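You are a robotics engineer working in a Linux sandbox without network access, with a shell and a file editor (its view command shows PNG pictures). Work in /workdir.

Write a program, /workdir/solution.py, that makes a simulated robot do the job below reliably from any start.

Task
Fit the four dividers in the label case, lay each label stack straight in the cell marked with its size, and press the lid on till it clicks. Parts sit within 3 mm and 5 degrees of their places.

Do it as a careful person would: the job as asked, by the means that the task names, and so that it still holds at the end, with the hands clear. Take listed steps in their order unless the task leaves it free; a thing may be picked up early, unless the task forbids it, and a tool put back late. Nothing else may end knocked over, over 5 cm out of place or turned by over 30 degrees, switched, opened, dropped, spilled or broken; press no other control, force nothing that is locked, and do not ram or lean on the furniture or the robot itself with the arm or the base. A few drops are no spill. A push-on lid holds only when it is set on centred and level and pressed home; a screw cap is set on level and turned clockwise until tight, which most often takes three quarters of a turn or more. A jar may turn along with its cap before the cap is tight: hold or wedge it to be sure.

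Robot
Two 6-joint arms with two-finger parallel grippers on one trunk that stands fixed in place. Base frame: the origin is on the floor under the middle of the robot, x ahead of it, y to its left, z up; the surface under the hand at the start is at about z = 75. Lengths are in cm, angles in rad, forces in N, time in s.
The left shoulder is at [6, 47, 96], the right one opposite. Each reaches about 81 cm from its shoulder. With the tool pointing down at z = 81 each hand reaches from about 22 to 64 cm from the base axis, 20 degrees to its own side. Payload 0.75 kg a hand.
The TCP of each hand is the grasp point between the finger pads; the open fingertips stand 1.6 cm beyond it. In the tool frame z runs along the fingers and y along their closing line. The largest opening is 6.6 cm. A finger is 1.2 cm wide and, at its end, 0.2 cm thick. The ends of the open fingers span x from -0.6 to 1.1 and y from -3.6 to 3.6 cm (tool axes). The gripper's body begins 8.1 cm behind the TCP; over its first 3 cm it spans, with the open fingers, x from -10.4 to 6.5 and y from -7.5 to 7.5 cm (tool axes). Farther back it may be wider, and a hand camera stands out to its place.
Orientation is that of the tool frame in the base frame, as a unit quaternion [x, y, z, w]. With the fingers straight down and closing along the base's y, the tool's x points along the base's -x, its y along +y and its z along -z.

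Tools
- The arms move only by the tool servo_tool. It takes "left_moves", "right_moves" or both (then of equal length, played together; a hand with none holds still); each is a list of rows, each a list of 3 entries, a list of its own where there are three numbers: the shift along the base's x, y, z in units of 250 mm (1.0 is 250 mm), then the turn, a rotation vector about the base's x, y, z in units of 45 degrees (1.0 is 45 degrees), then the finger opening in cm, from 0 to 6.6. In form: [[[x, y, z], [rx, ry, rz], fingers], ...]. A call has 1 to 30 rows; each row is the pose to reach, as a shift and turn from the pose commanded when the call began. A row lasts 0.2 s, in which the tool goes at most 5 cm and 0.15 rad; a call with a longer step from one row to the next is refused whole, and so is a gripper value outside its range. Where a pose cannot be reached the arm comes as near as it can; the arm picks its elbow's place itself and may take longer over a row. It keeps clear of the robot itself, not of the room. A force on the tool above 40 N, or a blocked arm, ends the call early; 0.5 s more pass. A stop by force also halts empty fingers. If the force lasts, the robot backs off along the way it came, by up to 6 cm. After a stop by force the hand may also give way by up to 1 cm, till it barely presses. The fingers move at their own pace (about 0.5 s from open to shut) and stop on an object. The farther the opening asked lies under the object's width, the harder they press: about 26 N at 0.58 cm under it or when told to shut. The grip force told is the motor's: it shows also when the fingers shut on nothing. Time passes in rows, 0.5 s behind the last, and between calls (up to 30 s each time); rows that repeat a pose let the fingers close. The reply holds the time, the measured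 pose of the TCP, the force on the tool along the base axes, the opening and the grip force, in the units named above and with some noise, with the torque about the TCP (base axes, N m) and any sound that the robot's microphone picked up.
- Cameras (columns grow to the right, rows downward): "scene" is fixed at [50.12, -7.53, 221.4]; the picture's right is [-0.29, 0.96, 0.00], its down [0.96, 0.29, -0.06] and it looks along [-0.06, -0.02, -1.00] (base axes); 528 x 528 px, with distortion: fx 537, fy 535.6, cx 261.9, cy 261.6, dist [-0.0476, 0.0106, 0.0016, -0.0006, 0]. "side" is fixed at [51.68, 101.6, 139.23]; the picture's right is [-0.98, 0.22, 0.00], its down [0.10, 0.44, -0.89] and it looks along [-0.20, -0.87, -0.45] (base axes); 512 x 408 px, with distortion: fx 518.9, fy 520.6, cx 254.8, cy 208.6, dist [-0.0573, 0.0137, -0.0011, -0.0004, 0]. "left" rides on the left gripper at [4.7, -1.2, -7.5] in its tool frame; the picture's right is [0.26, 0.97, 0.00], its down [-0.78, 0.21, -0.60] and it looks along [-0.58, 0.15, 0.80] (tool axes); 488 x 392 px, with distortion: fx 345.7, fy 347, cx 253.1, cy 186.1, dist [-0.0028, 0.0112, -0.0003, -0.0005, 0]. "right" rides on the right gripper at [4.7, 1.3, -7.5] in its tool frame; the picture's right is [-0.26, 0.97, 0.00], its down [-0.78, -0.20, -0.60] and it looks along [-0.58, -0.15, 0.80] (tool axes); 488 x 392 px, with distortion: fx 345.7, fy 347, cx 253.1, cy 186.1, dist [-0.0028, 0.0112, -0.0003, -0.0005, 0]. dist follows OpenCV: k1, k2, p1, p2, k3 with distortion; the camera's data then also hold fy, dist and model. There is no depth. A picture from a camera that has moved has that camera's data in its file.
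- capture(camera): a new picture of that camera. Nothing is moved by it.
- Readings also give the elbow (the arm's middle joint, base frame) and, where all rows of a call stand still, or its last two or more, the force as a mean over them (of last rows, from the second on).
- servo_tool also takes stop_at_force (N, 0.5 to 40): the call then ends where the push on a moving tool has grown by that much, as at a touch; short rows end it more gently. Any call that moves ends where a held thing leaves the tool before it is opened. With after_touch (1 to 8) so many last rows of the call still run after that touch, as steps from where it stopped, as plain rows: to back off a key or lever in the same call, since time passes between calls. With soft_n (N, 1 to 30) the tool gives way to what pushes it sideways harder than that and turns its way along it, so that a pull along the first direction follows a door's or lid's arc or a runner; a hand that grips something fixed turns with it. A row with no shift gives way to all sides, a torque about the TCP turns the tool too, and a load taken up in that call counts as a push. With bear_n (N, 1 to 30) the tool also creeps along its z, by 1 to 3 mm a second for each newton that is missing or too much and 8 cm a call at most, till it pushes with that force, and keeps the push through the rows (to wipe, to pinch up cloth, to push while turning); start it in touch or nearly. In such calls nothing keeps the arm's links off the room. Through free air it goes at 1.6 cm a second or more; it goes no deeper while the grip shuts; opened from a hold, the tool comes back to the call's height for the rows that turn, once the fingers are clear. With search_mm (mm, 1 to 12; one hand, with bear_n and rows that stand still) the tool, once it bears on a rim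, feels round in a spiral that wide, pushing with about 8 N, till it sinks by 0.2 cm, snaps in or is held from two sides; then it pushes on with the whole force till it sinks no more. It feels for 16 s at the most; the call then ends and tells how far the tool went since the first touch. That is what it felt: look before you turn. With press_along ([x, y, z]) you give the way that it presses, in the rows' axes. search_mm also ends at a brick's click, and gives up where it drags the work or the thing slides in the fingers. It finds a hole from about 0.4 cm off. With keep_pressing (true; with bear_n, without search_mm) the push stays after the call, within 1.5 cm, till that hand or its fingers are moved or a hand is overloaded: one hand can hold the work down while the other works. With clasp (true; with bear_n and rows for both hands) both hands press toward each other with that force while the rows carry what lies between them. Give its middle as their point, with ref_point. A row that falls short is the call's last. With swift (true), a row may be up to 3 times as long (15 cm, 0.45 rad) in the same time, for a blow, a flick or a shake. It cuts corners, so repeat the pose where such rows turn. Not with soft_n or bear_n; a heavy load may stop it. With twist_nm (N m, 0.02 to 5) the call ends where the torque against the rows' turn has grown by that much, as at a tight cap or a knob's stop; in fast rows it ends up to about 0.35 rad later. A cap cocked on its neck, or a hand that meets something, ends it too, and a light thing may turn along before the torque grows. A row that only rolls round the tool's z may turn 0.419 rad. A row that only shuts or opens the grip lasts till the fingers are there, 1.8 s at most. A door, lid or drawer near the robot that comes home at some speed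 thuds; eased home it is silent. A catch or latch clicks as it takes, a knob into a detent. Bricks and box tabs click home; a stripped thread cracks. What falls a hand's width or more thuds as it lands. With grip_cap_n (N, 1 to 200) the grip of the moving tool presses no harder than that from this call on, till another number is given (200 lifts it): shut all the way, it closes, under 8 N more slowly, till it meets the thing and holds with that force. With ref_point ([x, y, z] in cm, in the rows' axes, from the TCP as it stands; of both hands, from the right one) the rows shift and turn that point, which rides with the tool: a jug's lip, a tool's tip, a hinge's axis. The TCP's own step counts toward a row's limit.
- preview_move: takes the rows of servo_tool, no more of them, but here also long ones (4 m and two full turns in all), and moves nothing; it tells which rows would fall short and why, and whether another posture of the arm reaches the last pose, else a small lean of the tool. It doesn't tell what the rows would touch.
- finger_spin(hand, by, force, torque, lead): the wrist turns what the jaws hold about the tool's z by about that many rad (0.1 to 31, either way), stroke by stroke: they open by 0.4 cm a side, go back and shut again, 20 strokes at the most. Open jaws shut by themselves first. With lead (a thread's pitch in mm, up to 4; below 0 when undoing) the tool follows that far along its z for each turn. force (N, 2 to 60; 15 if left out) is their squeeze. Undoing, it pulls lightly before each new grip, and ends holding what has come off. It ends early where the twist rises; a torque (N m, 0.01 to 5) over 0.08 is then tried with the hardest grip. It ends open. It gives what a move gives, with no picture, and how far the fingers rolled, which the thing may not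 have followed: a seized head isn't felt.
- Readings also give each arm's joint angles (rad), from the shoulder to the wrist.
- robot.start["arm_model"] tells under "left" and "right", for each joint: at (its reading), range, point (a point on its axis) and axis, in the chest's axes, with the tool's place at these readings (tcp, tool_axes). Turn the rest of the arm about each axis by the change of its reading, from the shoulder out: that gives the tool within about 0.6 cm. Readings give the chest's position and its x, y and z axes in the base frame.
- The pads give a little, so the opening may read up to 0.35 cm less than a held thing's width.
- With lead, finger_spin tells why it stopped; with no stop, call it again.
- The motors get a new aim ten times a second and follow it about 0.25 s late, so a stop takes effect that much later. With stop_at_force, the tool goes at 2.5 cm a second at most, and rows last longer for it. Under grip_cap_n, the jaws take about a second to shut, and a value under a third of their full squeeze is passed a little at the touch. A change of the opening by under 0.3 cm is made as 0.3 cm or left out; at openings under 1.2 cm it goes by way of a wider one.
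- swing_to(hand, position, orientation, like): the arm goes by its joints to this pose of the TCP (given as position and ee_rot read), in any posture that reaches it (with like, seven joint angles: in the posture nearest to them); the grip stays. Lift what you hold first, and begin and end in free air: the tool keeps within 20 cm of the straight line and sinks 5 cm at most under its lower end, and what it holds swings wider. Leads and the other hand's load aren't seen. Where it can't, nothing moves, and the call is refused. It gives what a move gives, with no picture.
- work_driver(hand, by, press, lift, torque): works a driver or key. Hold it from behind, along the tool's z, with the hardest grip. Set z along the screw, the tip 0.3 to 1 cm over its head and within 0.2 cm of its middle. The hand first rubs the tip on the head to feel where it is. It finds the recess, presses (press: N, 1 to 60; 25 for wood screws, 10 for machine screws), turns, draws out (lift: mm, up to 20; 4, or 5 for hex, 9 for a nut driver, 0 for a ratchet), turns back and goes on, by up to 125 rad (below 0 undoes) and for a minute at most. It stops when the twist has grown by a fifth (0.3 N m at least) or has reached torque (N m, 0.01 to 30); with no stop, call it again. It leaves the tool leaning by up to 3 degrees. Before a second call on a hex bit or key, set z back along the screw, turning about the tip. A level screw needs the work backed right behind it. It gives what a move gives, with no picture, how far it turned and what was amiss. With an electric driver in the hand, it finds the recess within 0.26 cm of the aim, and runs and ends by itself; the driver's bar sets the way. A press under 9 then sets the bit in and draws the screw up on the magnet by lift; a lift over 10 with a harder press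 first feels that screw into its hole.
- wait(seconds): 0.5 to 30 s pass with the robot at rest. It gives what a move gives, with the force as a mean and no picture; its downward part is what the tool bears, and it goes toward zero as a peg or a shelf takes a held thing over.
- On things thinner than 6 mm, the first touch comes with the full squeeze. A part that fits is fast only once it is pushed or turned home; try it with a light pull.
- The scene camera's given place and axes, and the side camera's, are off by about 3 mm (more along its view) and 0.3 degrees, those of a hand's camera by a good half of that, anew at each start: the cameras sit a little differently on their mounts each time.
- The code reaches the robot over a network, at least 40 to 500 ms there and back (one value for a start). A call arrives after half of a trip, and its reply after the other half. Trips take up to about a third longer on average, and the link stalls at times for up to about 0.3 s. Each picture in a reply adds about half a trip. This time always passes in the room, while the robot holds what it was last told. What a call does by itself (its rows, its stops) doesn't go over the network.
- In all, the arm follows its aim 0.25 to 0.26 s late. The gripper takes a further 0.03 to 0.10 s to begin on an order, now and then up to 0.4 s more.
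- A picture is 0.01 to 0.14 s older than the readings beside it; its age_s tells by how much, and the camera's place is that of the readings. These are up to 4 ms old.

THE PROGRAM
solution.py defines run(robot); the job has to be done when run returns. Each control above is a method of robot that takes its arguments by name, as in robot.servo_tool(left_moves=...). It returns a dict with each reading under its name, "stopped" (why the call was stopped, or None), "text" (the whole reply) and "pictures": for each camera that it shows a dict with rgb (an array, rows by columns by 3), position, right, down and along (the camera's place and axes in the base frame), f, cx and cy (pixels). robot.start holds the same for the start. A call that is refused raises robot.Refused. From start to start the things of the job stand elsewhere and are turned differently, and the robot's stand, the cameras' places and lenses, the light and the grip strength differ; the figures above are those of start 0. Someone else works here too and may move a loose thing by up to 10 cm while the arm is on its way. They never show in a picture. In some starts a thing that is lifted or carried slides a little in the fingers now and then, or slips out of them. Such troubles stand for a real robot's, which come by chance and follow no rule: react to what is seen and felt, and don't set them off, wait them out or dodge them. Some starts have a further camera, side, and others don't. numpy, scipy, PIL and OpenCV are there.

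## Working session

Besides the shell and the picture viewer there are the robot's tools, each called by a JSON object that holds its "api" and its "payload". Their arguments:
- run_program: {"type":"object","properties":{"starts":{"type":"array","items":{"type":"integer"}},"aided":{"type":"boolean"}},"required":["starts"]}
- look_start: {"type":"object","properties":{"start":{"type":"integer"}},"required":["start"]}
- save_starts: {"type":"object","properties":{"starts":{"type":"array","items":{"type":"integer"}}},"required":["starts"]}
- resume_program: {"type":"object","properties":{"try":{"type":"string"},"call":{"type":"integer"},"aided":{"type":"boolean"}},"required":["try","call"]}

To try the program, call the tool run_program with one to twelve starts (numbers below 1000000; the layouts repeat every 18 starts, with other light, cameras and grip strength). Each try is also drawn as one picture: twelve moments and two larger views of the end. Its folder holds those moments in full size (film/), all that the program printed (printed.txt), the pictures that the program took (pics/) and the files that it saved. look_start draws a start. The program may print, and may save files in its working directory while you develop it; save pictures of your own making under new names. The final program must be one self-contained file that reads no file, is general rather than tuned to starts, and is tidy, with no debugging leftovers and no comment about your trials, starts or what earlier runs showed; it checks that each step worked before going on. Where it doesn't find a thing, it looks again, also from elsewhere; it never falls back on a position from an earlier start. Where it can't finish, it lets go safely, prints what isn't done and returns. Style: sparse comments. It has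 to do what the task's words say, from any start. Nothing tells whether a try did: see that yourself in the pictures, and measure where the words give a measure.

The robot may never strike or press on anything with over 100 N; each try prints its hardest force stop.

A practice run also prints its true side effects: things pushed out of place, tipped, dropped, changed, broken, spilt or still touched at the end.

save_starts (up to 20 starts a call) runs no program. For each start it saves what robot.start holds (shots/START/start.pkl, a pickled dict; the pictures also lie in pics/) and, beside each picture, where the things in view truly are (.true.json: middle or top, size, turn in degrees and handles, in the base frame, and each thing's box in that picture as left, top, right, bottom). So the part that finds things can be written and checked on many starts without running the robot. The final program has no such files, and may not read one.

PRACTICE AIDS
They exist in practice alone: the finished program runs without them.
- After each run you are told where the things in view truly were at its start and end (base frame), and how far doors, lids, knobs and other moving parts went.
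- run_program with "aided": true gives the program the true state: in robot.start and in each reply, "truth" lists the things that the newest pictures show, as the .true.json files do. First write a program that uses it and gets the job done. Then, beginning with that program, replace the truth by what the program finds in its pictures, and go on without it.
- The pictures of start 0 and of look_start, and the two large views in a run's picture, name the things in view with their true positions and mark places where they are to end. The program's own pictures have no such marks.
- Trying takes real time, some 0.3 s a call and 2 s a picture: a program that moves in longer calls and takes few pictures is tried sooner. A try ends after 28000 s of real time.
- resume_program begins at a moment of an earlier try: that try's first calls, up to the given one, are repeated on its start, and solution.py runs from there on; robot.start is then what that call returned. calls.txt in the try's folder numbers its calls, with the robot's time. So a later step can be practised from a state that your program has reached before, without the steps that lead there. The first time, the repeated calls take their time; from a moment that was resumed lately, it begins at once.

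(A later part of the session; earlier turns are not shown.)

```bash
cd /workdir && ls && wc -l src/* && cat src/a_base.py
```

```text
__pycache__
dev.py
devtools.py
dry.py
ent.py
exp.py
exp1.py
exp_full.py
fake.py
hist.py
kin.py
pert.py
pics
plot.py
replay.py
runs
sheet.py
shots
slip.py
solution.py
src
src_ctx3
start0
t1.pkl
t1.py
t10.py
t11.py
t12.py
t13.pkl
t13.py
t14.py
t15.py
t16.py
t2.py
t3.py
t4.pkl
t4.py
t5.py
t6.py
t7.py
t8.py
t9.py
vis.py
viz
  223 src/a_base.py
  124 src/b_see.py
  292 src/c_world.py
  232 src/d_job.py
  348 src/e_steps.py
 1219 total
"""Fits the dividers, the label stacks and the lid of the label case. Lengths in cm."""
import contextlib
import itertools

import cv2
import numpy as np
from scipy.spatial.transform import Rotation

X, Y, Z = np.eye(3)
NONE = np.zeros(3)
DEG = np.pi / 180
SIGNS = (-1, 1)
YAWS = np.arange(-30, 31, 3) * DEG

TABLE = 75.0
TRAY_FLOOR = TABLE + 0.4
CASE = np.array([15.6, 18.6, 3.0])
WALL, CASE_FLOOR = 0.3, 0.47
PITCH = np.array([5.1, 6.1])
STACK = np.array([2.7, 4.8, 2.3])
BAND = 3.2
LONG, SHORT, THICK, HIGH = 17.9, 14.9, 0.3, 2.0
RACK_PITCH = 3.5
RACK, TRAY = np.array([20.0, 38.0]), np.array([20.0, 26.0])
LID = np.array([16.3, 19.3, 0.8])
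HANDLE = np.array([1.35, 4.85, 3.22])
LID_SEAT = 2.38

# size: colour of its band and mark, and its cell
SIZES = {
    'L': ((45, 90, 185), (1, -1)), 'M': ((50, 140, 65), (1, 0)), 'S': ((235, 205, 45), (1, 1)),
    'XXXL': ((115, 65, 165), (0, -1)), 'XXL': ((230, 125, 40), (0, 0)), 'XL': ((205, 50, 48), (0, 1)),
    '6XL': ((230, 230, 230), (-1, -1)), '5XL': ((55, 160, 165), (-1, 0)), '4XL': ((235, 160, 190), (-1, 1)),
}
DARK, SLATE, GREY, PALE, WHITE = (50, 50, 52), (90, 96, 108), (130, 132, 135), (185, 190, 190), (215, 220, 222)
BEIGE, MILKY = (175, 168, 145), (150, 156, 168)


class Trouble(Exception):
    """A step did not work out."""


# ---------------------------------------------------------------- geometry

def turn(vector):
    return Rotation.from_rotvec(vector).as_matrix()


def pose(position=NONE, rotation=np.eye(3)):
    T = np.eye(4)
    T[:3, :3], T[:3, 3] = rotation, position
    return T


def flat(x, y, z, yaw=0.0):
    return pose((x, y, z), turn(Z * yaw))


def yaw_of(T):
    return np.arctan2(T[1, 0], T[0, 0])


def inv(T):
    return pose(-T[:3, :3].T @ T[:3, 3], T[:3, :3].T)


def apply(T, points):
    return np.asarray(points, float) @ T[:3, :3].T + T[:3, 3]


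def twist(x):
    return pose(x[:3], turn(x[3:]))


def shifted(T, x):
    """T moved by x[:3] and turned about its own origin by x[3:], both in the outer axes."""
    return pose(T[:3, 3] + x[:3], turn(x[3:]) @ T[:3, :3])


def raised(T, height):
    return pose(Z * height) @ T


def diff(A, B):
    return np.r_[A[:3, 3] - B[:3, 3], Rotation.from_matrix(A[:3, :3] @ B[:3, :3].T).as_rotvec()]


def spread(shift, angle):
    return np.r_[np.ones(3) * shift, np.ones(3) * angle * DEG]


def on_table(shift, angle):
    return np.array([shift, shift, 0.02, 0.1 * DEG, 0.1 * DEG, angle * DEG])


# ---------------------------------------------------------------- shapes

def edge(a, b, out, inner, outer, seen=NONE, unseen=NONE):
    """Points on an edge that shows while the face `seen` looks at the eye and the face `unseen` does not."""
    a, b = np.array(a, float), np.array(b, float)
    length = np.linalg.norm(b - a)
    count = int(np.clip(length / 0.2, 2, 8 + length * 1.5))
    return [np.r_[a + (b - a) * (k + 0.5) / count, (b - a) / length, out, inner, outer, seen, unseen, count ** -0.6]
            for k in range(count)]


def frame(centre, size, inner, outer, sign=1):
    """The four edges of a level rectangle."""
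    rows = []
    for (u, v), s in itertools.product(((X, Y), (Y, X)), SIGNS):
        middle, half = centre + s * u * (u[:2] @ size[:2]) / 2, v * (v[:2] @ size[:2] / 2 - 0.15)
        rows += edge(middle - half, middle + half, s * sign * u, inner, outer)
    return rows


def outline(box, colour, ground, skip=lambda u, v: False):
    """The edges of a box that can be its silhouette."""
    centre, size = box
    rows = []
    for (i, j), s, t in itertools.product(itertools.permutations(range(3), 2), SIGNS, SIGNS):
        u, v, w = s * np.eye(3)[i], t * np.eye(3)[j], np.eye(3)[3 - i - j]
        middle, half = centre + (u + v) * size / 2, w * np.maximum(size / 2 - 0.12, size / 5)
        if not skip(u, v):
            rows += edge(middle - half, middle + half, u + v, colour, ground, u, v)
    return rows


def block(x, y, bottom, size):
    return np.array([x, y, bottom + size[2] / 2]), np.array(size, float)


class Shape:
    """Edges for the hand cameras, boxes that hide things, and a sketch from above for the scene camera."""

    def __init__(self, edges, boxes=(), sketch=()):
        rows = np.array(edges)
        self.point, self.along, self.out, self.inner, self.outer, self.seen, self.unseen = np.hsplit(rows[:, :21], 7)
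        self.weight, self.boxes, self.sketch = rows[:, 21], boxes, sketch


def case_shape():
    edges = frame(Z * CASE[2], CASE, WHITE, DARK) + frame(Z * CASE[2], CASE - 2 * WALL, WHITE, GREY, -1)
    sketch = [(0, 0, *CASE[:2], PALE)]
    for colour, cell in SIZES.values():
        x, y = PITCH * cell
        edges += frame(np.array([x, y, CASE_FLOOR]), (3.59, 4.59), GREY if min(colour) > 150 else colour, PALE)
        sketch.append((x, y, 3.6, 4.6, colour))
    boxes = []
    for s in SIGNS:
        boxes += [block(s * (CASE[0] - WALL) / 2, 0, 0, (WALL, CASE[1], CASE[2])),
                  block(0, s * (CASE[1] - WALL) / 2, 0, (CASE[0], WALL, CASE[2]))]
        for t in SIGNS:
            boxes += [block(s * 7.3, t * PITCH[1] / 2, CASE_FLOOR, (0.4, 0.9, 1.9)),
                      block(s * PITCH[0] / 2, t * 8.8, CASE_FLOOR, (0.9, 0.4, 1.9))]
    return Shape(edges, boxes, sketch)


def stack_shape(colour):
    width, length, height = STACK
    end = (length - BAND) / 2
    edges = outline(block(0, 0, 0, (width, BAND, height)), colour, GREY, lambda u, v: u[1] or v[1] or u[2] + v[2] < 1)
    for s in SIGNS:
        edges += outline(block(0, s * (length - end) / 2, 0, (width - 0.06, end, height - 0.03)), DARK, GREY,
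                         lambda u, v: s * (u[1] + v[1]) < 0 or u[2] + v[2] < 0)
        y = s * BAND / 2
        edges += edge((-1.2, y, height), (1.2, y, height), s * Y, colour, DARK, Z)
        for t in SIGNS:
            edges += edge((t * width / 2, y, 0.8), (t * width / 2, y, height - 0.2), s * Y, colour, DARK, t * X)
    sketch = [(0, 0, width + 2.4, length + 2, GREY), (0, 0, width, length, DARK), (0, 0, width, BAND, colour)]
    return Shape(edges, [block(0, 0, 0, STACK)], sketch)


def band_shape(colour):
    """A stack in the shade of a cell, where only the top of its band stands out."""
    return Shape(frame(Z * STACK[2], (STACK[0], BAND), colour, 0.3 * np.array(colour)), [block(0, 0, 0, STACK)])


def divider_shape(length):
    box = block(0, 0, 0, (length, THICK, HIGH))
    edges = outline(box, DARK, BEIGE, lambda u, v: not (u[0] or v[0]))
    notch, half = PITCH[1] / 2 if length == LONG else PITCH[0] / 2, length / 2 - 0.15
    for (a, b), s in itertools.product(((-half, -notch - 0.5), (0.5 - notch, notch - 0.5), (notch + 0.5, half)), SIGNS):
        y = s * THICK / 2
        edges += edge((a, y, HIGH), (b, y, HIGH), s * Y + Z, SLATE, BEIGE, Z, s * Y)
        edges += edge((a, y, HIGH), (b, y, HIGH), s * Y - Z, SLATE, DARK, Z, -s * Y)
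        edges += edge((a, y, 0), (b, y, 0), s * Y - Z, DARK, BEIGE, s * Y, -Z)
    return Shape(edges, [box])


def lid_shape(ground):
    cap = block(0, 0, 0, LID)
    handle = block(0, 0, LID[2], HANDLE - Z * LID[2])
    edges = outline(handle, DARK, PALE) + outline(cap, DARK, GREY, lambda u, v: v[2] >= 0)
    for u, s in itertools.product((X, Y), SIGNS):
        middle, half = (s * u / 2 + Z) * LID, (X + Y - u) * (LID / 2 - 0.4)
        edges += edge(middle - half, middle + half, s * u - Z, MILKY, DARK, Z, -s * u)
        edges += edge(middle - half, middle + half, s * u + Z, MILKY, ground, Z, s * u)
    return Shape(edges, [cap, handle], [(0, 0, 11, 14, PALE), (0, 0, *HANDLE[:2], SLATE)])


def fingers_shape(gap):
    edges = []
    for s in SIGNS:
        front, back = np.array([0.79, s * gap / 2, 1.75]), np.array([-0.19, s * (gap / 2 - 0.01), 1.74])
        outer, rise, fall = front + s * 0.175 * Y, np.array([0.199, s * 0.441, -1]), np.array([-0.365, s * 0.101, -1])
        edges += edge(front + 0.15 * (back - front), front + 0.85 * (back - front), -s * Y, DARK, PALE)
        edges += edge(outer + 0.2 * rise, outer + 3 * rise, (1, s * 0.5, 0.5), DARK, PALE)
        edges += edge(back + 0.2 * fall, back + 4 * fall, -s * Y, DARK, PALE)
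    return Shape(edges)


def finger_hulls(gap):
    hulls = []
    for s in SIGNS:
        hulls.append([(x + dx * d, s * (gap / 2 + y + dy * d), 1.75 - d)
                      for d in (0, 7.5) for x, dx in ((0.79, 0.2), (-0.19, -0.365)) for y, dy in ((0, 0.1), (0.18, 0.44))])
        hulls.append([(x, s * (gap / 2 + y), z)
                      for x, z in ((2.25, -3.85), (2.8, -4.4), (3.1, -6.5), (0, -6.5), (0, -4)) for y in (0.58, 3.4)])
    return hulls


BODY_HULLS = [list(itertools.product(*ranges)) for ranges in (
    ((-3.5, 3.5), (-7.5, 7.5), (-12, -6)), ((-10.4, 6.5), (-2.8, 2.8), (-14, -7.5)), ((-4, 4), (-4, 4), (-24, -10)))]
```

```bash
cd /workdir && cat src/b_see.py src/c_world.py
```

```text
# ---------------------------------------------------------------- pictures

def sample(image, uv):
    grid = uv.reshape(len(uv), -1, 2).astype(np.float32)
    values = cv2.remap(image, grid, None, cv2.INTER_LINEAR, borderMode=cv2.BORDER_REPLICATE)
    return values.reshape(uv.shape[:-1] + image.shape[2:])


def tone(rgb):
    return np.log(np.asarray(rgb, np.float32) + 20)


def unit(v):
    return v / (np.linalg.norm(v, axis=-1, keepdims=True) + 1e-9)


class View:
    def __init__(self, picture, camera=None):
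        self.camera, self.rgb = camera, picture['rgb'].astype(np.float32)
        self.focal = np.array([picture['f'], picture.get('fy', picture['f'])])
        self.centre, self.dist = np.array([picture['cx'], picture['cy']]), picture.get('dist', np.zeros(5))
        self.told = pose(picture['position'], np.stack([picture['right'], picture['down'], picture['along']], 1))
        self.sharp = cv2.GaussianBlur(self.rgb, (0, 0), 0.6)
        self.soft = tone(cv2.GaussianBlur(self.rgb, (0, 0), 1.2))
        self.mask = np.zeros(self.rgb.shape[:2], np.uint8)

    def eye(self):
        return self.camera.pose if self.camera else self.told

    def project(self, points):
        p = apply(inv(self.eye()), points)
        x, y = np.moveaxis(p[..., :2] / np.maximum(p[..., 2:], 0.5), -1, 0)
        r = np.minimum(x * x + y * y, 2)
        k1, k2, p1, p2, k3 = self.dist
        gain = 1 + r * (k1 + r * (k2 + r * k3))
        bent = [x * gain + 2 * p1 * x * y + p2 * (r + 2 * x * x), y * gain + p1 * (r + 2 * y * y) + 2 * p2 * x * y]
        return np.stack(bent, -1) * self.focal + self.centre

    def cover(self, T, hulls):
        for hull in hulls:
            points = apply(T, hull)
            if apply(inv(self.eye()), points)[:, 2].max() > 1:
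                corners = cv2.convexHull(np.round(self.project(points)).astype(np.int32))
                cv2.fillConvexPoly(self.mask, corners, 1)
                cv2.polylines(self.mask, [corners], True, 1, 6)

    def free(self, uv):
        height, width = self.mask.shape
        u, v = np.moveaxis(np.round(uv).astype(int), -1, 0)
        inside = (u >= 2) & (u < width - 2) & (v >= 2) & (v < height - 2)
        return inside & (self.mask[np.clip(v, 0, height - 1), np.clip(u, 0, width - 1)] == 0)

    def find_edges(self, uv, normal, contrast, reach):
        """Offset along the normal, and trust, of the nearest step in colour of the expected kind."""
        s = np.arange(-reach - 1.5, reach + 1.6, 0.5)
        across = np.array([-1.5, 0, 1.5])[:, None] * (normal[:, ::-1] * (-1, 1))[:, None, None]
        points = uv[:, None, None] + s[:, None, None] * normal[:, None, None] + across
        level = (sample(self.sharp, points).mean(2) * unit(contrast)[:, None]).sum(2)
        slope = (level[:, 2:] - level[:, :-2]) * self.free(points[:, 1:-1, 1])
        before, here, after, s = slope[:, :-2], slope[:, 1:-1], slope[:, 2:], s[2:-2]
        merit = (here >= before) * (here > after) * np.sqrt(np.maximum(here, 0)) * np.exp(-0.6 * (s / reach) ** 2)
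        best = np.arange(len(uv)), merit.argmax(1)
        a, b, c = before[best], here[best], after[best]
        offset = s[best[1]] + 0.5 * np.clip(0.5 * (a - c) / np.minimum(a - 2 * b + c, -1e-6), -1, 1)
        return offset, (merit[best] > 0) * np.clip((b - 2.5) / 8, 0, 1)

    def match(self, uv, normal, contrast, weight, reach):
        """Score and shift at which the edges lie best on the picture."""
        line = np.arange(-reach, reach + 1, 2)
        shifts = np.stack(np.meshgrid(line, line), -1).reshape(-1, 2)
        at = uv[:, None] + shifts
        step = sample(self.soft, at + 2 * normal[:, None]) - sample(self.soft, at - 2 * normal[:, None])
        along = np.maximum((step * unit(contrast)[:, None]).sum(2), 0)
        alike = along / (np.linalg.norm(step, axis=2) + 0.03)
        strong = np.minimum(along / (0.5 * np.linalg.norm(contrast, axis=1)[:, None]), 1)
        score = weight @ (strong * alike ** 4 * self.free(at)) * (1 - 0.15 * (shifts ** 2).sum(1) / reach ** 2)
        return score.max(), shifts[score.argmax()]


class Plan:
    """A picture from above as a map of the table at one height."""
    ORIGIN, EXTENT, SCALE = np.array([15.0, -85.0]), (62, 140), 4

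    def __init__(self, view, height):
        x, y = np.indices(np.multiply(self.EXTENT, self.SCALE)) / self.SCALE + self.ORIGIN[:, None, None]
        self.xy = np.stack([x, y], -1)
        uv = view.project(np.stack([x, y, np.full_like(x, height)], -1))
        self.rgb, self.shown = sample(view.sharp, uv), view.free(uv)
        self.map = self.channels(self.rgb)

    @staticmethod
    def channels(rgb):
        return tone(rgb) @ np.float32([[0.33, 1, 0.55], [0.33, -1, 0.55], [0.33, 0, -1.1]])

    def scores(self, sketch, yaws):
        """For each place, how well the sketch fits there and at which yaw."""
        half = np.max([(abs(x) + w / 2, abs(y) + h / 2) for x, y, w, h, _ in sketch], 0)
        rows, cols = np.int32(half * self.SCALE)
        grid = np.moveaxis(np.mgrid[-rows:rows + 1, -cols:cols + 1], 0, -1) / self.SCALE
        padded = cv2.copyMakeBorder(self.map, rows, rows, cols, cols, cv2.BORDER_REPLICATE)
        scores = []
        for yaw in yaws:
            local = grid @ turn(Z * yaw)[:2, :2]
            image = np.ones(grid.shape[:2] + (3,)) * sketch[0][4]
            for x, y, w, h, colour in sketch:
                inside = np.clip((np.array([w, h]) / 2 - abs(local - (x, y))) * self.SCALE + 0.5, 0, 1)
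                image += inside.prod(2)[..., None] * (colour - image)
            pattern = self.channels(cv2.GaussianBlur(image, (0, 0), 0.9))
            scores.append(cv2.matchTemplate(padded, pattern, cv2.TM_CCOEFF_NORMED))
        return np.max(scores, 0) * self.shown, np.asarray(yaws)[np.argmax(scores, 0)]

    def plain(self, size):
        """Where the ground is pale and not strongly coloured."""
        mean = cv2.blur(self.rgb, (size * self.SCALE,) * 2)
        return (mean.min(2) > 0.6 * mean.max(2)) & (mean.mean(2) > 0.5 * np.percentile(self.rgb.mean(2), 97))

    def inside(self, T, size):
        return (abs((self.xy - T[:2, 3]) @ T[:2, :2]) < size[:2] / 2).all(2)

    def best(self, score, yaw):
        at = np.unravel_index(score.argmax(), score.shape)
        return score[at], self.xy[at], yaw[at]


# ---------------------------------------------------------------- what is where

class Body:
    """A pose in a parent body, or in the base frame, with its place in the world's filter."""

    def __init__(self, world, name, shape=None, width=0.0, parent=None, local=None):
        self.world, self.name, self.shape, self.width, self.parent, self.local = world, name, shape, width, parent, local
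        self.slot, self.play, self.source = world.enter(self), on_table(0.7, 3), None

    @property
    def pose(self):
        return self.parent.pose @ self.local if self.parent else self.local

    def put(self, T, sigma, parent=None):
        self.parent, self.local = parent, inv(parent.pose) @ T if parent else T
        self.world.loosen(self.slot, sigma, keep=0)

    def loosen(self, sigma):
        self.world.loosen(self.slot, sigma)

    def nudge(self, x):
        if self.local is not None:
            self.local = self.local @ twist(x[self.slot])

    def motions(self):
        """For each part of the state that moves the body: slot, centre of turning and the twist it causes."""
        T = self.pose
        return [(self.slot, T[:3, 3], np.kron(np.eye(2), T[:3, :3]))] + (self.parent.motions() if self.parent else [])


class Sighting:
    """The edge points of some bodies that a view should show."""

    def __init__(self, view, bodies, solids):
        eye, parts = view.eye(), []
        for k, body in enumerate(bodies):
            shape, T = body.shape, body.pose
            to_eye = unit(apply(inv(T), eye[:3, 3]) - shape.point)
            shown = ((to_eye * shape.seen).sum(1) > 0.02) | ~shape.seen.any(1)
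            shown &= ((to_eye * shape.unseen).sum(1) < 0.02) | ~shape.unseen.any(1)
            points = apply(T, shape.point)
            uv, depth = view.project(points), apply(inv(eye), points)[:, 2]
            step = 0.02 * view.focal[0] / np.maximum(depth, 1)
            along, out = (view.project(apply(T, shape.point + 0.02 * d)) - uv for d in (shape.along, shape.out))
            normal = unit(along)[:, ::-1] * (-1, 1)
            side = (out * normal).sum(1)
            shown &= (depth > 2) & view.free(uv) & (np.linalg.norm(along, axis=1) > 0.2 * step) & (abs(side) > 0.1 * step)
            shown[shown] = ~self.hidden(eye[:3, 3], points[shown], solids)
            columns = (np.full(len(uv), k), shape.point, uv, normal * np.sign(side)[:, None], shape.inner, shape.outer, shape.weight)
            parts.append([column[shown] for column in columns])
        self.bodies = bodies
        self.owner, self.point, self.uv, self.normal, self.inner, self.outer, self.weight = map(np.concatenate, zip(*parts))

    @staticmethod
    def hidden(eye, points, solids):
        hit, distance = np.zeros(len(points), bool), np.linalg.norm(points - eye, axis=1)
        for T, size in solids:
            start = apply(inv(T), eye)
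            ray = apply(inv(T), points) - start + 1e-9
            a, b = (-size / 2 - start) / ray, (size / 2 - start) / ray
            enter, leave = np.minimum(a, b).max(1), np.maximum(a, b).min(1)
            hit |= ((np.minimum(leave, 1) - enter) * distance > 0.08) & (leave > 0)
        return hit

    def points(self):
        poses = np.array([body.pose for body in self.bodies])[self.owner]
        return np.einsum('nij,nj->ni', poses[:, :3, :3], self.point) + poses[:, :3, 3]

    def jacobian(self, view, direction, size):
        """How the points move in the picture, along `direction`, with the state."""
        points = self.points()
        uv = view.project(points)
        slope = np.stack([((view.project(points + 1e-3 * e) - uv) * direction).sum(1) / 1e-3 for e in (X, Y, Z)], 1)
        H = np.zeros((len(points), size))
        for body, share in [(view.camera, -np.ones(len(uv)))] + [(b, self.owner == k) for k, b in enumerate(self.bodies)]:
            for slot, centre, motion in body.motions():
                H[:, slot] += share[:, None] * (np.c_[slope, np.cross(points - centre, slope)] @ motion)
        return uv, H


class World:
    """A Kalman filter over the arms' errors, the cameras' mounts and the poses of all things."""

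    def __init__(self):
        self.members, self.cov = [], np.zeros((0, 0))

    def enter(self, member):
        if member not in self.members:
            self.members.append(member)
        self.cov = np.pad(self.cov, (0, 6))
        return slice(len(self.cov) - 6, len(self.cov))

    def loosen(self, slot, sigma, keep=1.0):
        self.cov[slot] *= keep
        self.cov[:, slot] *= keep
        self.cov[slot, slot] += np.diag(np.square(sigma))

    def solids(self):
        return [(body.pose @ pose(centre), size) for body in self.members
                if isinstance(body, Body) and body.shape and body.local is not None for centre, size in body.shape.boxes]

    def search(self, view, seen):
        """Where the edge points lie in the picture, within what is known of their places."""
        few = np.linspace(0, len(seen.uv) - 1, min(len(seen.uv), 150)).astype(int)
        points, weight = seen.points(), seen.weight[few]
        middle, arm = points.mean(0), seen.uv - seen.uv.mean(0)
        H = np.stack([seen.jacobian(view, e, len(self.cov))[1] for e in np.eye(2)], 1)
        shift, radius = H.mean(0), np.sqrt((arm ** 2).sum(1).mean())
        reach = 2 * int(np.clip(1.5 * np.sqrt(np.linalg.eigvalsh(shift @ self.cov @ shift.T)[1]) + 2, 2, 40))
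        contrast = tone(seen.outer[few]) - tone(seen.inner[few])

        def steps(flow):
            slope = np.einsum('ni,nik->k', flow, H) / (arm ** 2).sum()
            count = int(min(2.5 * np.sqrt(slope @ self.cov @ slope), 0.3) * radius / 3 + 0.5)
            return 3 / radius * np.arange(-count, count + 1)

        def trial(angle, zoom):
            uv = view.project((1 + zoom) * (points - middle) @ turn(Z * angle).T + middle)
            score, offset = view.match(uv[few], seen.normal[few], contrast, weight, reach)
            return score, angle, zoom, uv + offset

        angle = max(trial(angle, 0) for angle in steps(arm[:, ::-1] * (-1, 1)))[1]
        return max(trial(angle, zoom) for zoom in steps(arm))[3]

    def fit(self, view, bodies, least=0.5):
        """Corrects the state by the bodies' edges in the view, if enough of them are found."""
        before, size = [dict(vars(member)) for member in self.members], len(self.cov)
        x = np.zeros(size)

        def restore():
            for member, state in zip(self.members, before):
                vars(member).update(state)

        def solve(H, miss, weight):
            gain = np.eye(size) + (H.T * weight) @ H @ self.cov
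            pull = np.linalg.solve(gain, (H.T * weight) @ (miss + H @ x))
            x[:] = self.cov @ pull
            restore()
            for member in self.members:
                member.nudge(x)
            return gain, x @ pull

        seen = Sighting(view, bodies, self.solids())
        if len(seen.uv) < 12:
            return False
        found = self.search(view, seen)
        for _ in range(2):
            (uv, across), (_, down) = (seen.jacobian(view, e, size) for e in np.eye(2))
            solve(np.r_[across, down], (found - uv).T.ravel(), 1 / len(uv))
        for reach in (6, 4, 2.5, 2):
            seen = Sighting(view, bodies, self.solids())
            if len(seen.uv) < 12:
                restore()
                return False
            offset, trust = view.find_edges(seen.uv, seen.normal, seen.outer - seen.inner, reach)
            found = seen.uv + offset[:, None] * seen.normal
            for _ in range(3):
                uv, H = seen.jacobian(view, seen.normal, size)
                miss = ((found - uv) * seen.normal).sum(1)
                gain, surprise = solve(H, miss, trust / (1 + (3.5 * miss / reach) ** 2) ** 2)
        share = np.average((abs(miss) < 1.2) & (trust > 0.1), weights=seen.weight)
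        DEV.fit(locals())  #DEV
        if share < least or surprise > 80:
            restore()
            return False
        cov = self.cov @ np.linalg.inv(gain)
        self.cov = (cov + cov.T) / 2
        return True


# ---------------------------------------------------------------- arms

DOWN = np.diag([-1.0, 1.0, -1.0])
TIP = np.array([0.3, 0, 1.75])
UPPER_ARM, FOREARM, HAND = np.array([5.97, 0, 29.98]), 30.0, 19.95
REACH = 58.3


def hand(tip, heading, tilt, lean=0.0):
    """Tool pose with the fingertips at `tip` and the wrist leaning by `tilt` toward `heading` and by `lean` to its left."""
    R = turn(Z * heading * DEG) @ turn(-X * lean * DEG) @ turn(Y * tilt * DEG) @ DOWN
    return pose(tip - R @ TIP, R)


class Arm:
    """Moves the true tool, as the filter knows it, and makes up for the joints' dead bands."""
    DEAD_BAND = np.array([3.0, 14.0, 6.5, 2.0, 3.0, 2.0]) / 1000
    COMPLIANCE = 4.5e-5
    WOBBLE = spread(0.07, 0.25)

    def __init__(self, robot, world, name):
        self.robot, self.world, self.name, self.side = robot, world, name, 1 if name == 'left' else -1
        self.shoulder = np.array([6.0, 47.0 * self.side, 96.0])
        self.offset, self.wobble, self.slack = np.zeros((3, 6))
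        self.offset_slot, self.wobble_slot = world.enter(self), world.enter(self)
        world.loosen(self.offset_slot, np.array([1.2, 1.0, 1.2, 3.0, 1.5, 2.5]) * DEG)
        world.loosen(self.wobble_slot, self.WOBBLE)
        along = unit(np.array([-0.5765, 0.1533 * self.side, 0.8025]))
        right = unit(np.cross(along, Z))
        mount = pose((4.7, -1.25 * self.side, -7.5), np.c_[right, np.cross(along, right), along])
        self.camera = Body(world, 'camera', parent=self, local=mount)
        self.camera.loosen(spread(0.17, 0.15))
        self.fingers, self.fingers_seen = Body(world, 'fingers', parent=self, local=pose()), 0
        self.read(robot.start)
        self.aim, self.opening, self.load = self.forward(self.q)[0], 6.6, None

    def forward(self, q):
        """Tool pose and Jacobian at these joint angles."""
        R, p, axes = np.eye(3), self.shoulder, []
        roll = -self.side * Z
        for angle, axis, link in zip(q, (roll, Y, Y, roll, Y, roll), (NONE, UPPER_ARM, FOREARM * Z, NONE, NONE, HAND * Z)):
            axes.append((p, R @ axis))
            R = R @ cv2.Rodrigues(axis * angle)[0]
            p = p + R @ link
        at, axis = np.swapaxes(axes, 0, 1)
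        return pose(p, R), np.c_[np.cross(axis, p - at), axis].T

    def joints(self, T):
        """Joint angles for a tool pose, elbow up."""
        x, y, z = apply(T, -HAND * Z) - self.shoulder
        upper, span = np.linalg.norm(UPPER_ARM), np.linalg.norm((x, y, z))
        bend = np.arccos(np.clip((span ** 2 - upper ** 2 - FOREARM ** 2) / (2 * upper * FOREARM), -1, 1))
        pitch = np.arctan2(np.hypot(x, y), z) - np.arctan2(FOREARM * np.sin(bend), upper + FOREARM * np.cos(bend))
        bearing, kink = np.arctan2(y, x), np.arctan2(UPPER_ARM[0], UPPER_ARM[2])
        wrist = (turn(Z * bearing) @ turn(Y * (pitch + bend))).T @ T[:3, :3]
        a, b, c = Rotation.from_matrix(wrist).as_euler('ZYZ')
        return np.array([-self.side * bearing, pitch - kink, bend + kink, -self.side * a, b, -self.side * c])

    def stretch(self, T):
        """Distance of the wrist from the shoulder."""
        return np.linalg.norm(apply(T, -HAND * Z) - self.shoulder)

    def reaches(self, T, margin=0.0):
        q = self.joints(T) - self.offset
        return self.stretch(T) < REACH - margin and q[1] < 1.15 and 0.25 < q[4] < 2.1 and abs(q[5]) < 2.95 - 0.05 * margin

    def within_reach(self, T):
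        """T, drawn toward the shoulder as far as need be."""
        toward = unit((self.shoulder - apply(T, -HAND * Z)) * (1, 1, 0))
        return pose(toward * 1.03 * max(0, self.stretch(T) - REACH + 0.3)) @ T

    def read(self, reply):
        told = pose(reply[self.name + '_position'], Rotation.from_quat(reply[self.name + '_ee_rot']).as_matrix())
        self.q = self.joints(told)
        self.gap, self.force = reply[self.name + '_finger_gap'], np.array(reply[self.name + '_force'])
        self.nudge(np.zeros(len(self.world.cov)))

    def nudge(self, x):
        self.offset, self.wobble = self.offset + x[self.offset_slot], self.wobble + x[self.wobble_slot]
        T, self.jacobian = self.forward(self.q + self.offset)
        self.pose = shifted(T, self.wobble)

    def motions(self):
        return [(self.offset_slot, self.pose[:3, 3], self.jacobian), (self.wobble_slot, self.pose[:3, 3], np.eye(6))]

    def plan(self, targets, pace):
        """Poses to command on the way through the targets: straight over short ways, by the joints over long ones."""
        way = diff(targets[-1], self.pose)
        keep = np.exp(-np.linalg.norm(way[:3]) / 10 - np.linalg.norm(way[3:]) / 0.4)
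        self.world.loosen(self.wobble_slot, self.WOBBLE * np.sqrt(1.03 - keep ** 2), keep)
        self.wobble = self.wobble * keep
        path = [self.q + self.offset]
        for target in targets:
            first, last = path[-1], self.joints(shifted(target, -self.wobble))
            start = self.forward(first)[0]
            way = diff(self.forward(last)[0], start)
            angle = max(np.linalg.norm(way[3:]), abs(last - first)[5] - abs(last - first)[3])
            count = int(1.2 * max(np.linalg.norm(way[:3]) / pace, angle / min(0.135, pace / 8))) + 1
            straight = np.linalg.norm(way[:2]) < 6 and angle < 0.5
            for f in np.interp(np.arange(1, count + 1) / count, (0, 0.7, 1), (0, 0.84, 1)):
                path.append(self.joints(shifted(start, way * f)) if straight else first + (last - first) * f)
        aims = [self.aim]
        for before, q in zip(path, path[1:]):
            self.slack = np.clip(self.slack + (q - before) / 0.001, -1, 1)
            way = diff(self.forward(q - self.offset + self.DEAD_BAND * self.slack)[0], aims[-1])
            count = int(max(np.linalg.norm(way[:3]) / 4.95, np.linalg.norm(way[3:]) / 0.149)) + 1
            aims += [shifted(aims[-1], way * (k + 1) / count) for k in range(count)]
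        return aims[1:]

    def harder(self, force):
        """The command that makes the tool, where it is, press down harder by this force."""
        return self.forward(self.joints(self.aim) - self.COMPLIANCE * force * self.jacobian[2])[0]

    def row(self, aim):
        way = diff(aim, self.aim)
        return [list(way[:3] / 25), list(way[3:] / (np.pi / 4)), self.opening]

    def anchor(self, gain):
        """In free air, the arm's rest shows where its command lies."""
        self.aim = shifted(self.aim, gain * diff(self.forward(self.q + self.DEAD_BAND * self.slack)[0], self.aim))
```

```bash
cd /workdir && cat src/d_job.py
```

```text
# ---------------------------------------------------------------- the job

class Job:
    def __init__(self, robot):
        self.robot, self.world = robot, World()
        self.left, self.right = self.arms = [Arm(robot, self.world, name) for name in ('left', 'right')]
        self.case = Body(self.world, 'case', case_shape(), WALL)
        self.lid = Body(self.world, 'lid', lid_shape(BEIGE), HANDLE[0])
        self.stacks = [Body(self.world, size, stack_shape(colour), STACK[0]) for size, (colour, _) in SIZES.items()]
        self.dividers = [Body(self.world, name, divider_shape(length), THICK)
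                         for name, length in (('long divider', LONG), ('short divider', SHORT)) * 2]
        self.todo = self.dividers[::2] + self.dividers[1::2] + self.stacks + [self.lid]
        self.rack = self.tray = self.relay = None
        self.snapped = False

    # ---- moving

    def play(self, aims, pause=0, **options):
        """Commands each arm's list of poses; tells why it stopped early, if it did."""
        count = max(map(len, aims.values())) + pause
        aims = {arm: rows + rows[-1:] * (count - len(rows)) for arm, rows in aims.items()}
        for first in range(0, count, 30):
            moves = {arm.name + '_moves': [arm.row(aim) for aim in rows[first:first + 30]] for arm, rows in aims.items()}
            reply = self.robot.servo_tool(**moves, **options)
            self.snapped |= 'snap' in reply['text'] or 'click' in reply['text']
            DEV.reply = reply  #DEV
            for arm in self.arms:
                arm.read(reply)
            for arm, rows in aims.items():
                arm.aim = rows[first:first + 30][-1]
            if reply['stopped']:
                for arm in aims:
                    arm.anchor(1.0)
                return reply['stopped']

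    def move(self, ways, pace=4.2, touching=False, **options):
        """Takes each arm through its list of tool poses."""
        aims = {arm: arm.plan(targets, pace) if targets else [arm.aim] for arm, targets in ways.items()}
        stopped = self.play(aims, **options)
        DEV.move(locals())  #DEV
        for arm in self.arms:
            if arm.load and arm.gap < 0.4 * arm.load.width:
                thing, arm.load = arm.load, None
                thing.put(thing.pose, thing.play)
                thing.play = on_table(0.7, 3)
                raise Trouble('it left the fingers')
        if stopped:
            raise Trouble(stopped)
        if not touching:
            for arm in ways:
                arm.anchor(1.0 if len(aims[arm]) > 3 else 0.6)

    def go(self, arm, *targets, **options):
        self.move({arm: targets}, **options)

    def press(self, arm, force):
        """Bears down in steps till the arm feels this force or something snaps home."""
        for _ in range(4 + int(force / 3)):
            lack = force - np.linalg.norm(arm.force)
            if lack < 1.5 or self.snapped or self.play({arm: [arm.harder(min(0.8 * lack, 4))]}, pause=1):
                break
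            DEV.say('  press', arm.force, arm.pose[:3, 3], self.snapped)  #DEV

    def settle(self, arm, target, shift, angle, tries=3):
        """Corrects the tool's pose till it lies within these limits, given along and across the fingers and in height."""
        level = turn(Z * yaw_of(target))
        for _ in range(tries):
            miss = diff(target, arm.pose)
            if (abs(miss[:3] @ level) < shift).all() and np.linalg.norm(miss[3:]) < angle * DEG:
                break
            self.go(arm, target, pace=2.0)

    def grip(self, arm, opening, **options):
        arm.opening = opening
        self.go(arm, touching=True, pause=1, **options)

    def lift(self, arm, height=3.0, pace=1.0):
        self.go(arm, arm.within_reach(raised(arm.pose, height)), pace=pace)

    def over(self, arm, target, height=TABLE + 11):
        """A way to the target that crosses the things at a safe height."""
        if np.linalg.norm(diff(target, arm.pose)[:2]) < 2:
            return [target]
        return [arm.within_reach(raised(T, height - T[2, 3])) for T in (arm.pose, target) if T[2, 3] < height - 0.5] + [target]

    def aside(self, arm):
        """A waiting pose clear of the other arm's work."""
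        return hand((34, self.case.pose[1, 3] + 9 + 30 * arm.side, 90), 90 * arm.side, 20)

    def approach(self, arm, target):
        other = self.right if arm is self.left else self.left
        self.move({arm: self.over(arm, arm.within_reach(target)), other: self.over(other, self.aside(other))})

    def park(self):
        self.move({arm: self.over(arm, hand((12, 22 * arm.side, 98), 90 * arm.side, 0), TABLE + 18) for arm in self.arms})

    # ---- looking

    def view(self, arm):
        view = View(self.robot.capture(camera=arm.name)['pictures'][arm.name], arm.camera)
        if arm.gap > 6 and arm.fingers_seen < 3:
            arm.fingers.shape = fingers_shape(arm.gap)
            arm.fingers_seen += self.world.fit(view, [arm.fingers], least=0.55)
        for other in self.arms:
            view.cover(other.pose, finger_hulls(other.gap) + (BODY_HULLS if other is not arm else []))
        return view

    def spot(self, view, *bodies, least=0.5):
        """Fits things, allowing for a push or a slide since they were last seen."""
        for share in (0.07, 1):
            for body in bodies:
                body.loosen(share * body.play)
            if self.world.fit(view, bodies, least):
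                return True
        return False

    def aim_camera(self, arm, point, bearing, elevation, distance):
        """Tool pose whose camera sees the point from that side, just ahead of the open fingers."""
        away = turn(Z * bearing * DEG) @ turn(-Y * elevation * DEG) @ X
        right = turn(Z * bearing * DEG) @ -Y
        R = np.c_[right, np.cross(-away, right), -away] @ turn(-X * 7 * DEG)
        return arm.within_reach(pose(point + distance * away, R) @ inv(arm.camera.local))

    def watch_pose(self, bearing):
        return self.aim_camera(self.left, apply(self.case.pose, 2 * Z), bearing, 38, 30)

    def overviews(self, bodies, closer):
        """Pictures from above: the scene camera's, and the hands' from over where the things were and along the table."""
        known = [body.pose[:3, 3] for body in bodies if body.local is not None]
        places = [None] + known[:1] + [np.array([42, y, TABLE]) for y in (15, -10, -40)]
        for place in places[1:] + places[:1] if closer else places:
            self.park()
            if place is None:
                yield View(self.robot.capture(camera='scene')['pictures']['scene'])
            else:
                arm = self.left if place[1] > 0 else self.right
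                self.go(arm, self.aim_camera(arm, place, 90 * arm.side, 80, 36))
                yield self.view(arm)

    def survey(self, bodies, closer=False):
        """Finds things anew, looking from elsewhere for those that do not show."""
        for view in self.overviews(bodies, closer):
            found = self.find_case(view, bodies) + self.find_lid(view, bodies) + self.find_dividers(view, bodies)
            found += self.find_stacks(view, [stack for stack in self.stacks if stack in bodies])
            bodies = [body for body in bodies if body not in found]
            if not bodies:
                return
        raise Trouble('not found: ' + ', '.join(body.name for body in bodies))

    def floor(self, xy):
        """Height of the ground at a place."""
        trays = [(T, size) for T, size in ((self.rack, RACK), (self.tray, TRAY)) if T is not None]
        on_tray = self.tray is None or any((abs((xy - T[:2, 3]) @ T[:2, :2]) < size / 2).all() for T, size in trays)
        return TRAY_FLOOR if on_tray else TABLE

    def find_case(self, view, wanted):
        if self.case not in wanted:
            return []
        plan = Plan(view, TABLE + CASE_FLOOR)
        score, xy, yaw = plan.best(*plan.scores(self.case.shape.sketch, YAWS))
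        DEV.say('case', score, xy, yaw / DEG)  #DEV
        if score < 0.4:
            return []
        self.case.put(flat(*xy, TABLE, yaw), on_table(0.5, 2))
        return [self.case]

    def find_lid(self, view, wanted):
        if self.lid not in wanted:
            return []
        plan = Plan(view, TRAY_FLOOR + HANDLE[2] - 0.5)
        scores, turns = plan.scores(self.lid.shape.sketch, YAWS)
        score, xy, yaw = plan.best(scores * plan.plain(10), turns)
        DEV.say('lid', score, xy, yaw / DEG)  #DEV
        if score < 0.5:
            return []
        self.lid.put(flat(*xy, self.floor(xy), yaw), on_table(0.6, 3))
        return [self.lid]

    def find_dividers(self, view, wanted):
        slots = {divider: RACK[1] / 2 - (k + 1) * RACK_PITCH for k, divider in enumerate(self.dividers) if divider in wanted}
        if not slots:
            return []
        plan = Plan(view, TRAY_FLOOR + 0.5 * HIGH)
        sketch = [(0, 0, *(RACK + 3), DARK), (0, 0, *RACK, BEIGE)] + [(0, y, SHORT, 0.4, GREY) for y in slots.values()]
        score, xy, yaw = plan.best(*plan.scores(sketch, YAWS / 2))
        DEV.say('rack', score, xy, yaw / DEG)  #DEV
        if score < 0.4:
            return []
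        self.rack = flat(*xy, TRAY_FLOOR, yaw)
        for divider, y in slots.items():
            divider.put(self.rack @ pose(y * Y), on_table(0.45, 1.5))
        return list(slots)

    def find_stacks(self, view, stacks):
        if not stacks or self.case.local is None:
            return []
        plan = Plan(view, TRAY_FLOOR + STACK[2] - 0.2)
        hue = cv2.blur(plan.map, (9, 9))[..., 1:]
        hue -= np.median(hue[(abs(hue).max(2) < 0.2) & plan.plain(2)], 0)
        light = tone(plan.rgb).max(2)
        ends = cv2.erode(cv2.blur(light, (1, 7)), np.ones((1, 3)))
        ends = np.maximum(np.roll(ends, 8, 1), np.roll(ends, -8, 1))
        banded = cv2.dilate(np.clip((cv2.blur(light, (9, 7)) - ends) / 0.3, 0, 1), np.ones((3, 3)))
        banded *= ~plan.inside(self.case.pose, CASE)
        maps = []
        for stack in stacks:
            scores, turns = plan.scores(stack.shape.sketch, YAWS[::2])
            want = 0.62 * plan.channels(SIZES[stack.name][0])[1:]
            maps.append((scores * banded / (1 + ((hue - want) ** 2).sum(2) / (0.12 + 0.25 * np.linalg.norm(want)) ** 2), turns))
        middle = np.median([plan.best(*m)[1] for m in maps], 0) if self.tray is None else self.tray[:2, 3]
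        merit = np.array([scores * (np.linalg.norm(plan.xy - middle, axis=2) < 24) for scores, _ in maps])
        found = []
        while merit.max() > 0.15:
            k = merit.max((1, 2)).argmax()
            score, xy, yaw = plan.best(merit[k], maps[k][1])
            merit[k], merit[:, np.linalg.norm(plan.xy - xy, axis=2) < 2.6] = -1, -1
            stacks[k].put(flat(*xy, self.floor(xy), yaw), on_table(0.5, 5))
            found.append(stacks[k])
            DEV.say(stacks[k].name, score, xy, yaw / DEG)  #DEV
        return found

    def calibrate(self, case):
        """Learns the arms' errors from the case, seen from two sides."""
        seen = []
        for near, heading, tilt, bearing in (((0, -1, 12), -90, 33, 125), ((-6, -2, 8), -35, 10, 90)):
            above = self.right.within_reach(hand(case.pose[:3, 3] + near, heading, tilt))
            self.move({self.right: [above], self.left: [self.watch_pose(bearing)]})
            seen.append([self.spot(self.view(arm), case, least=0.6) for arm in (self.right, self.left)])
        if not np.any(seen, 0).all():
            raise Trouble('it is not in sight')
```

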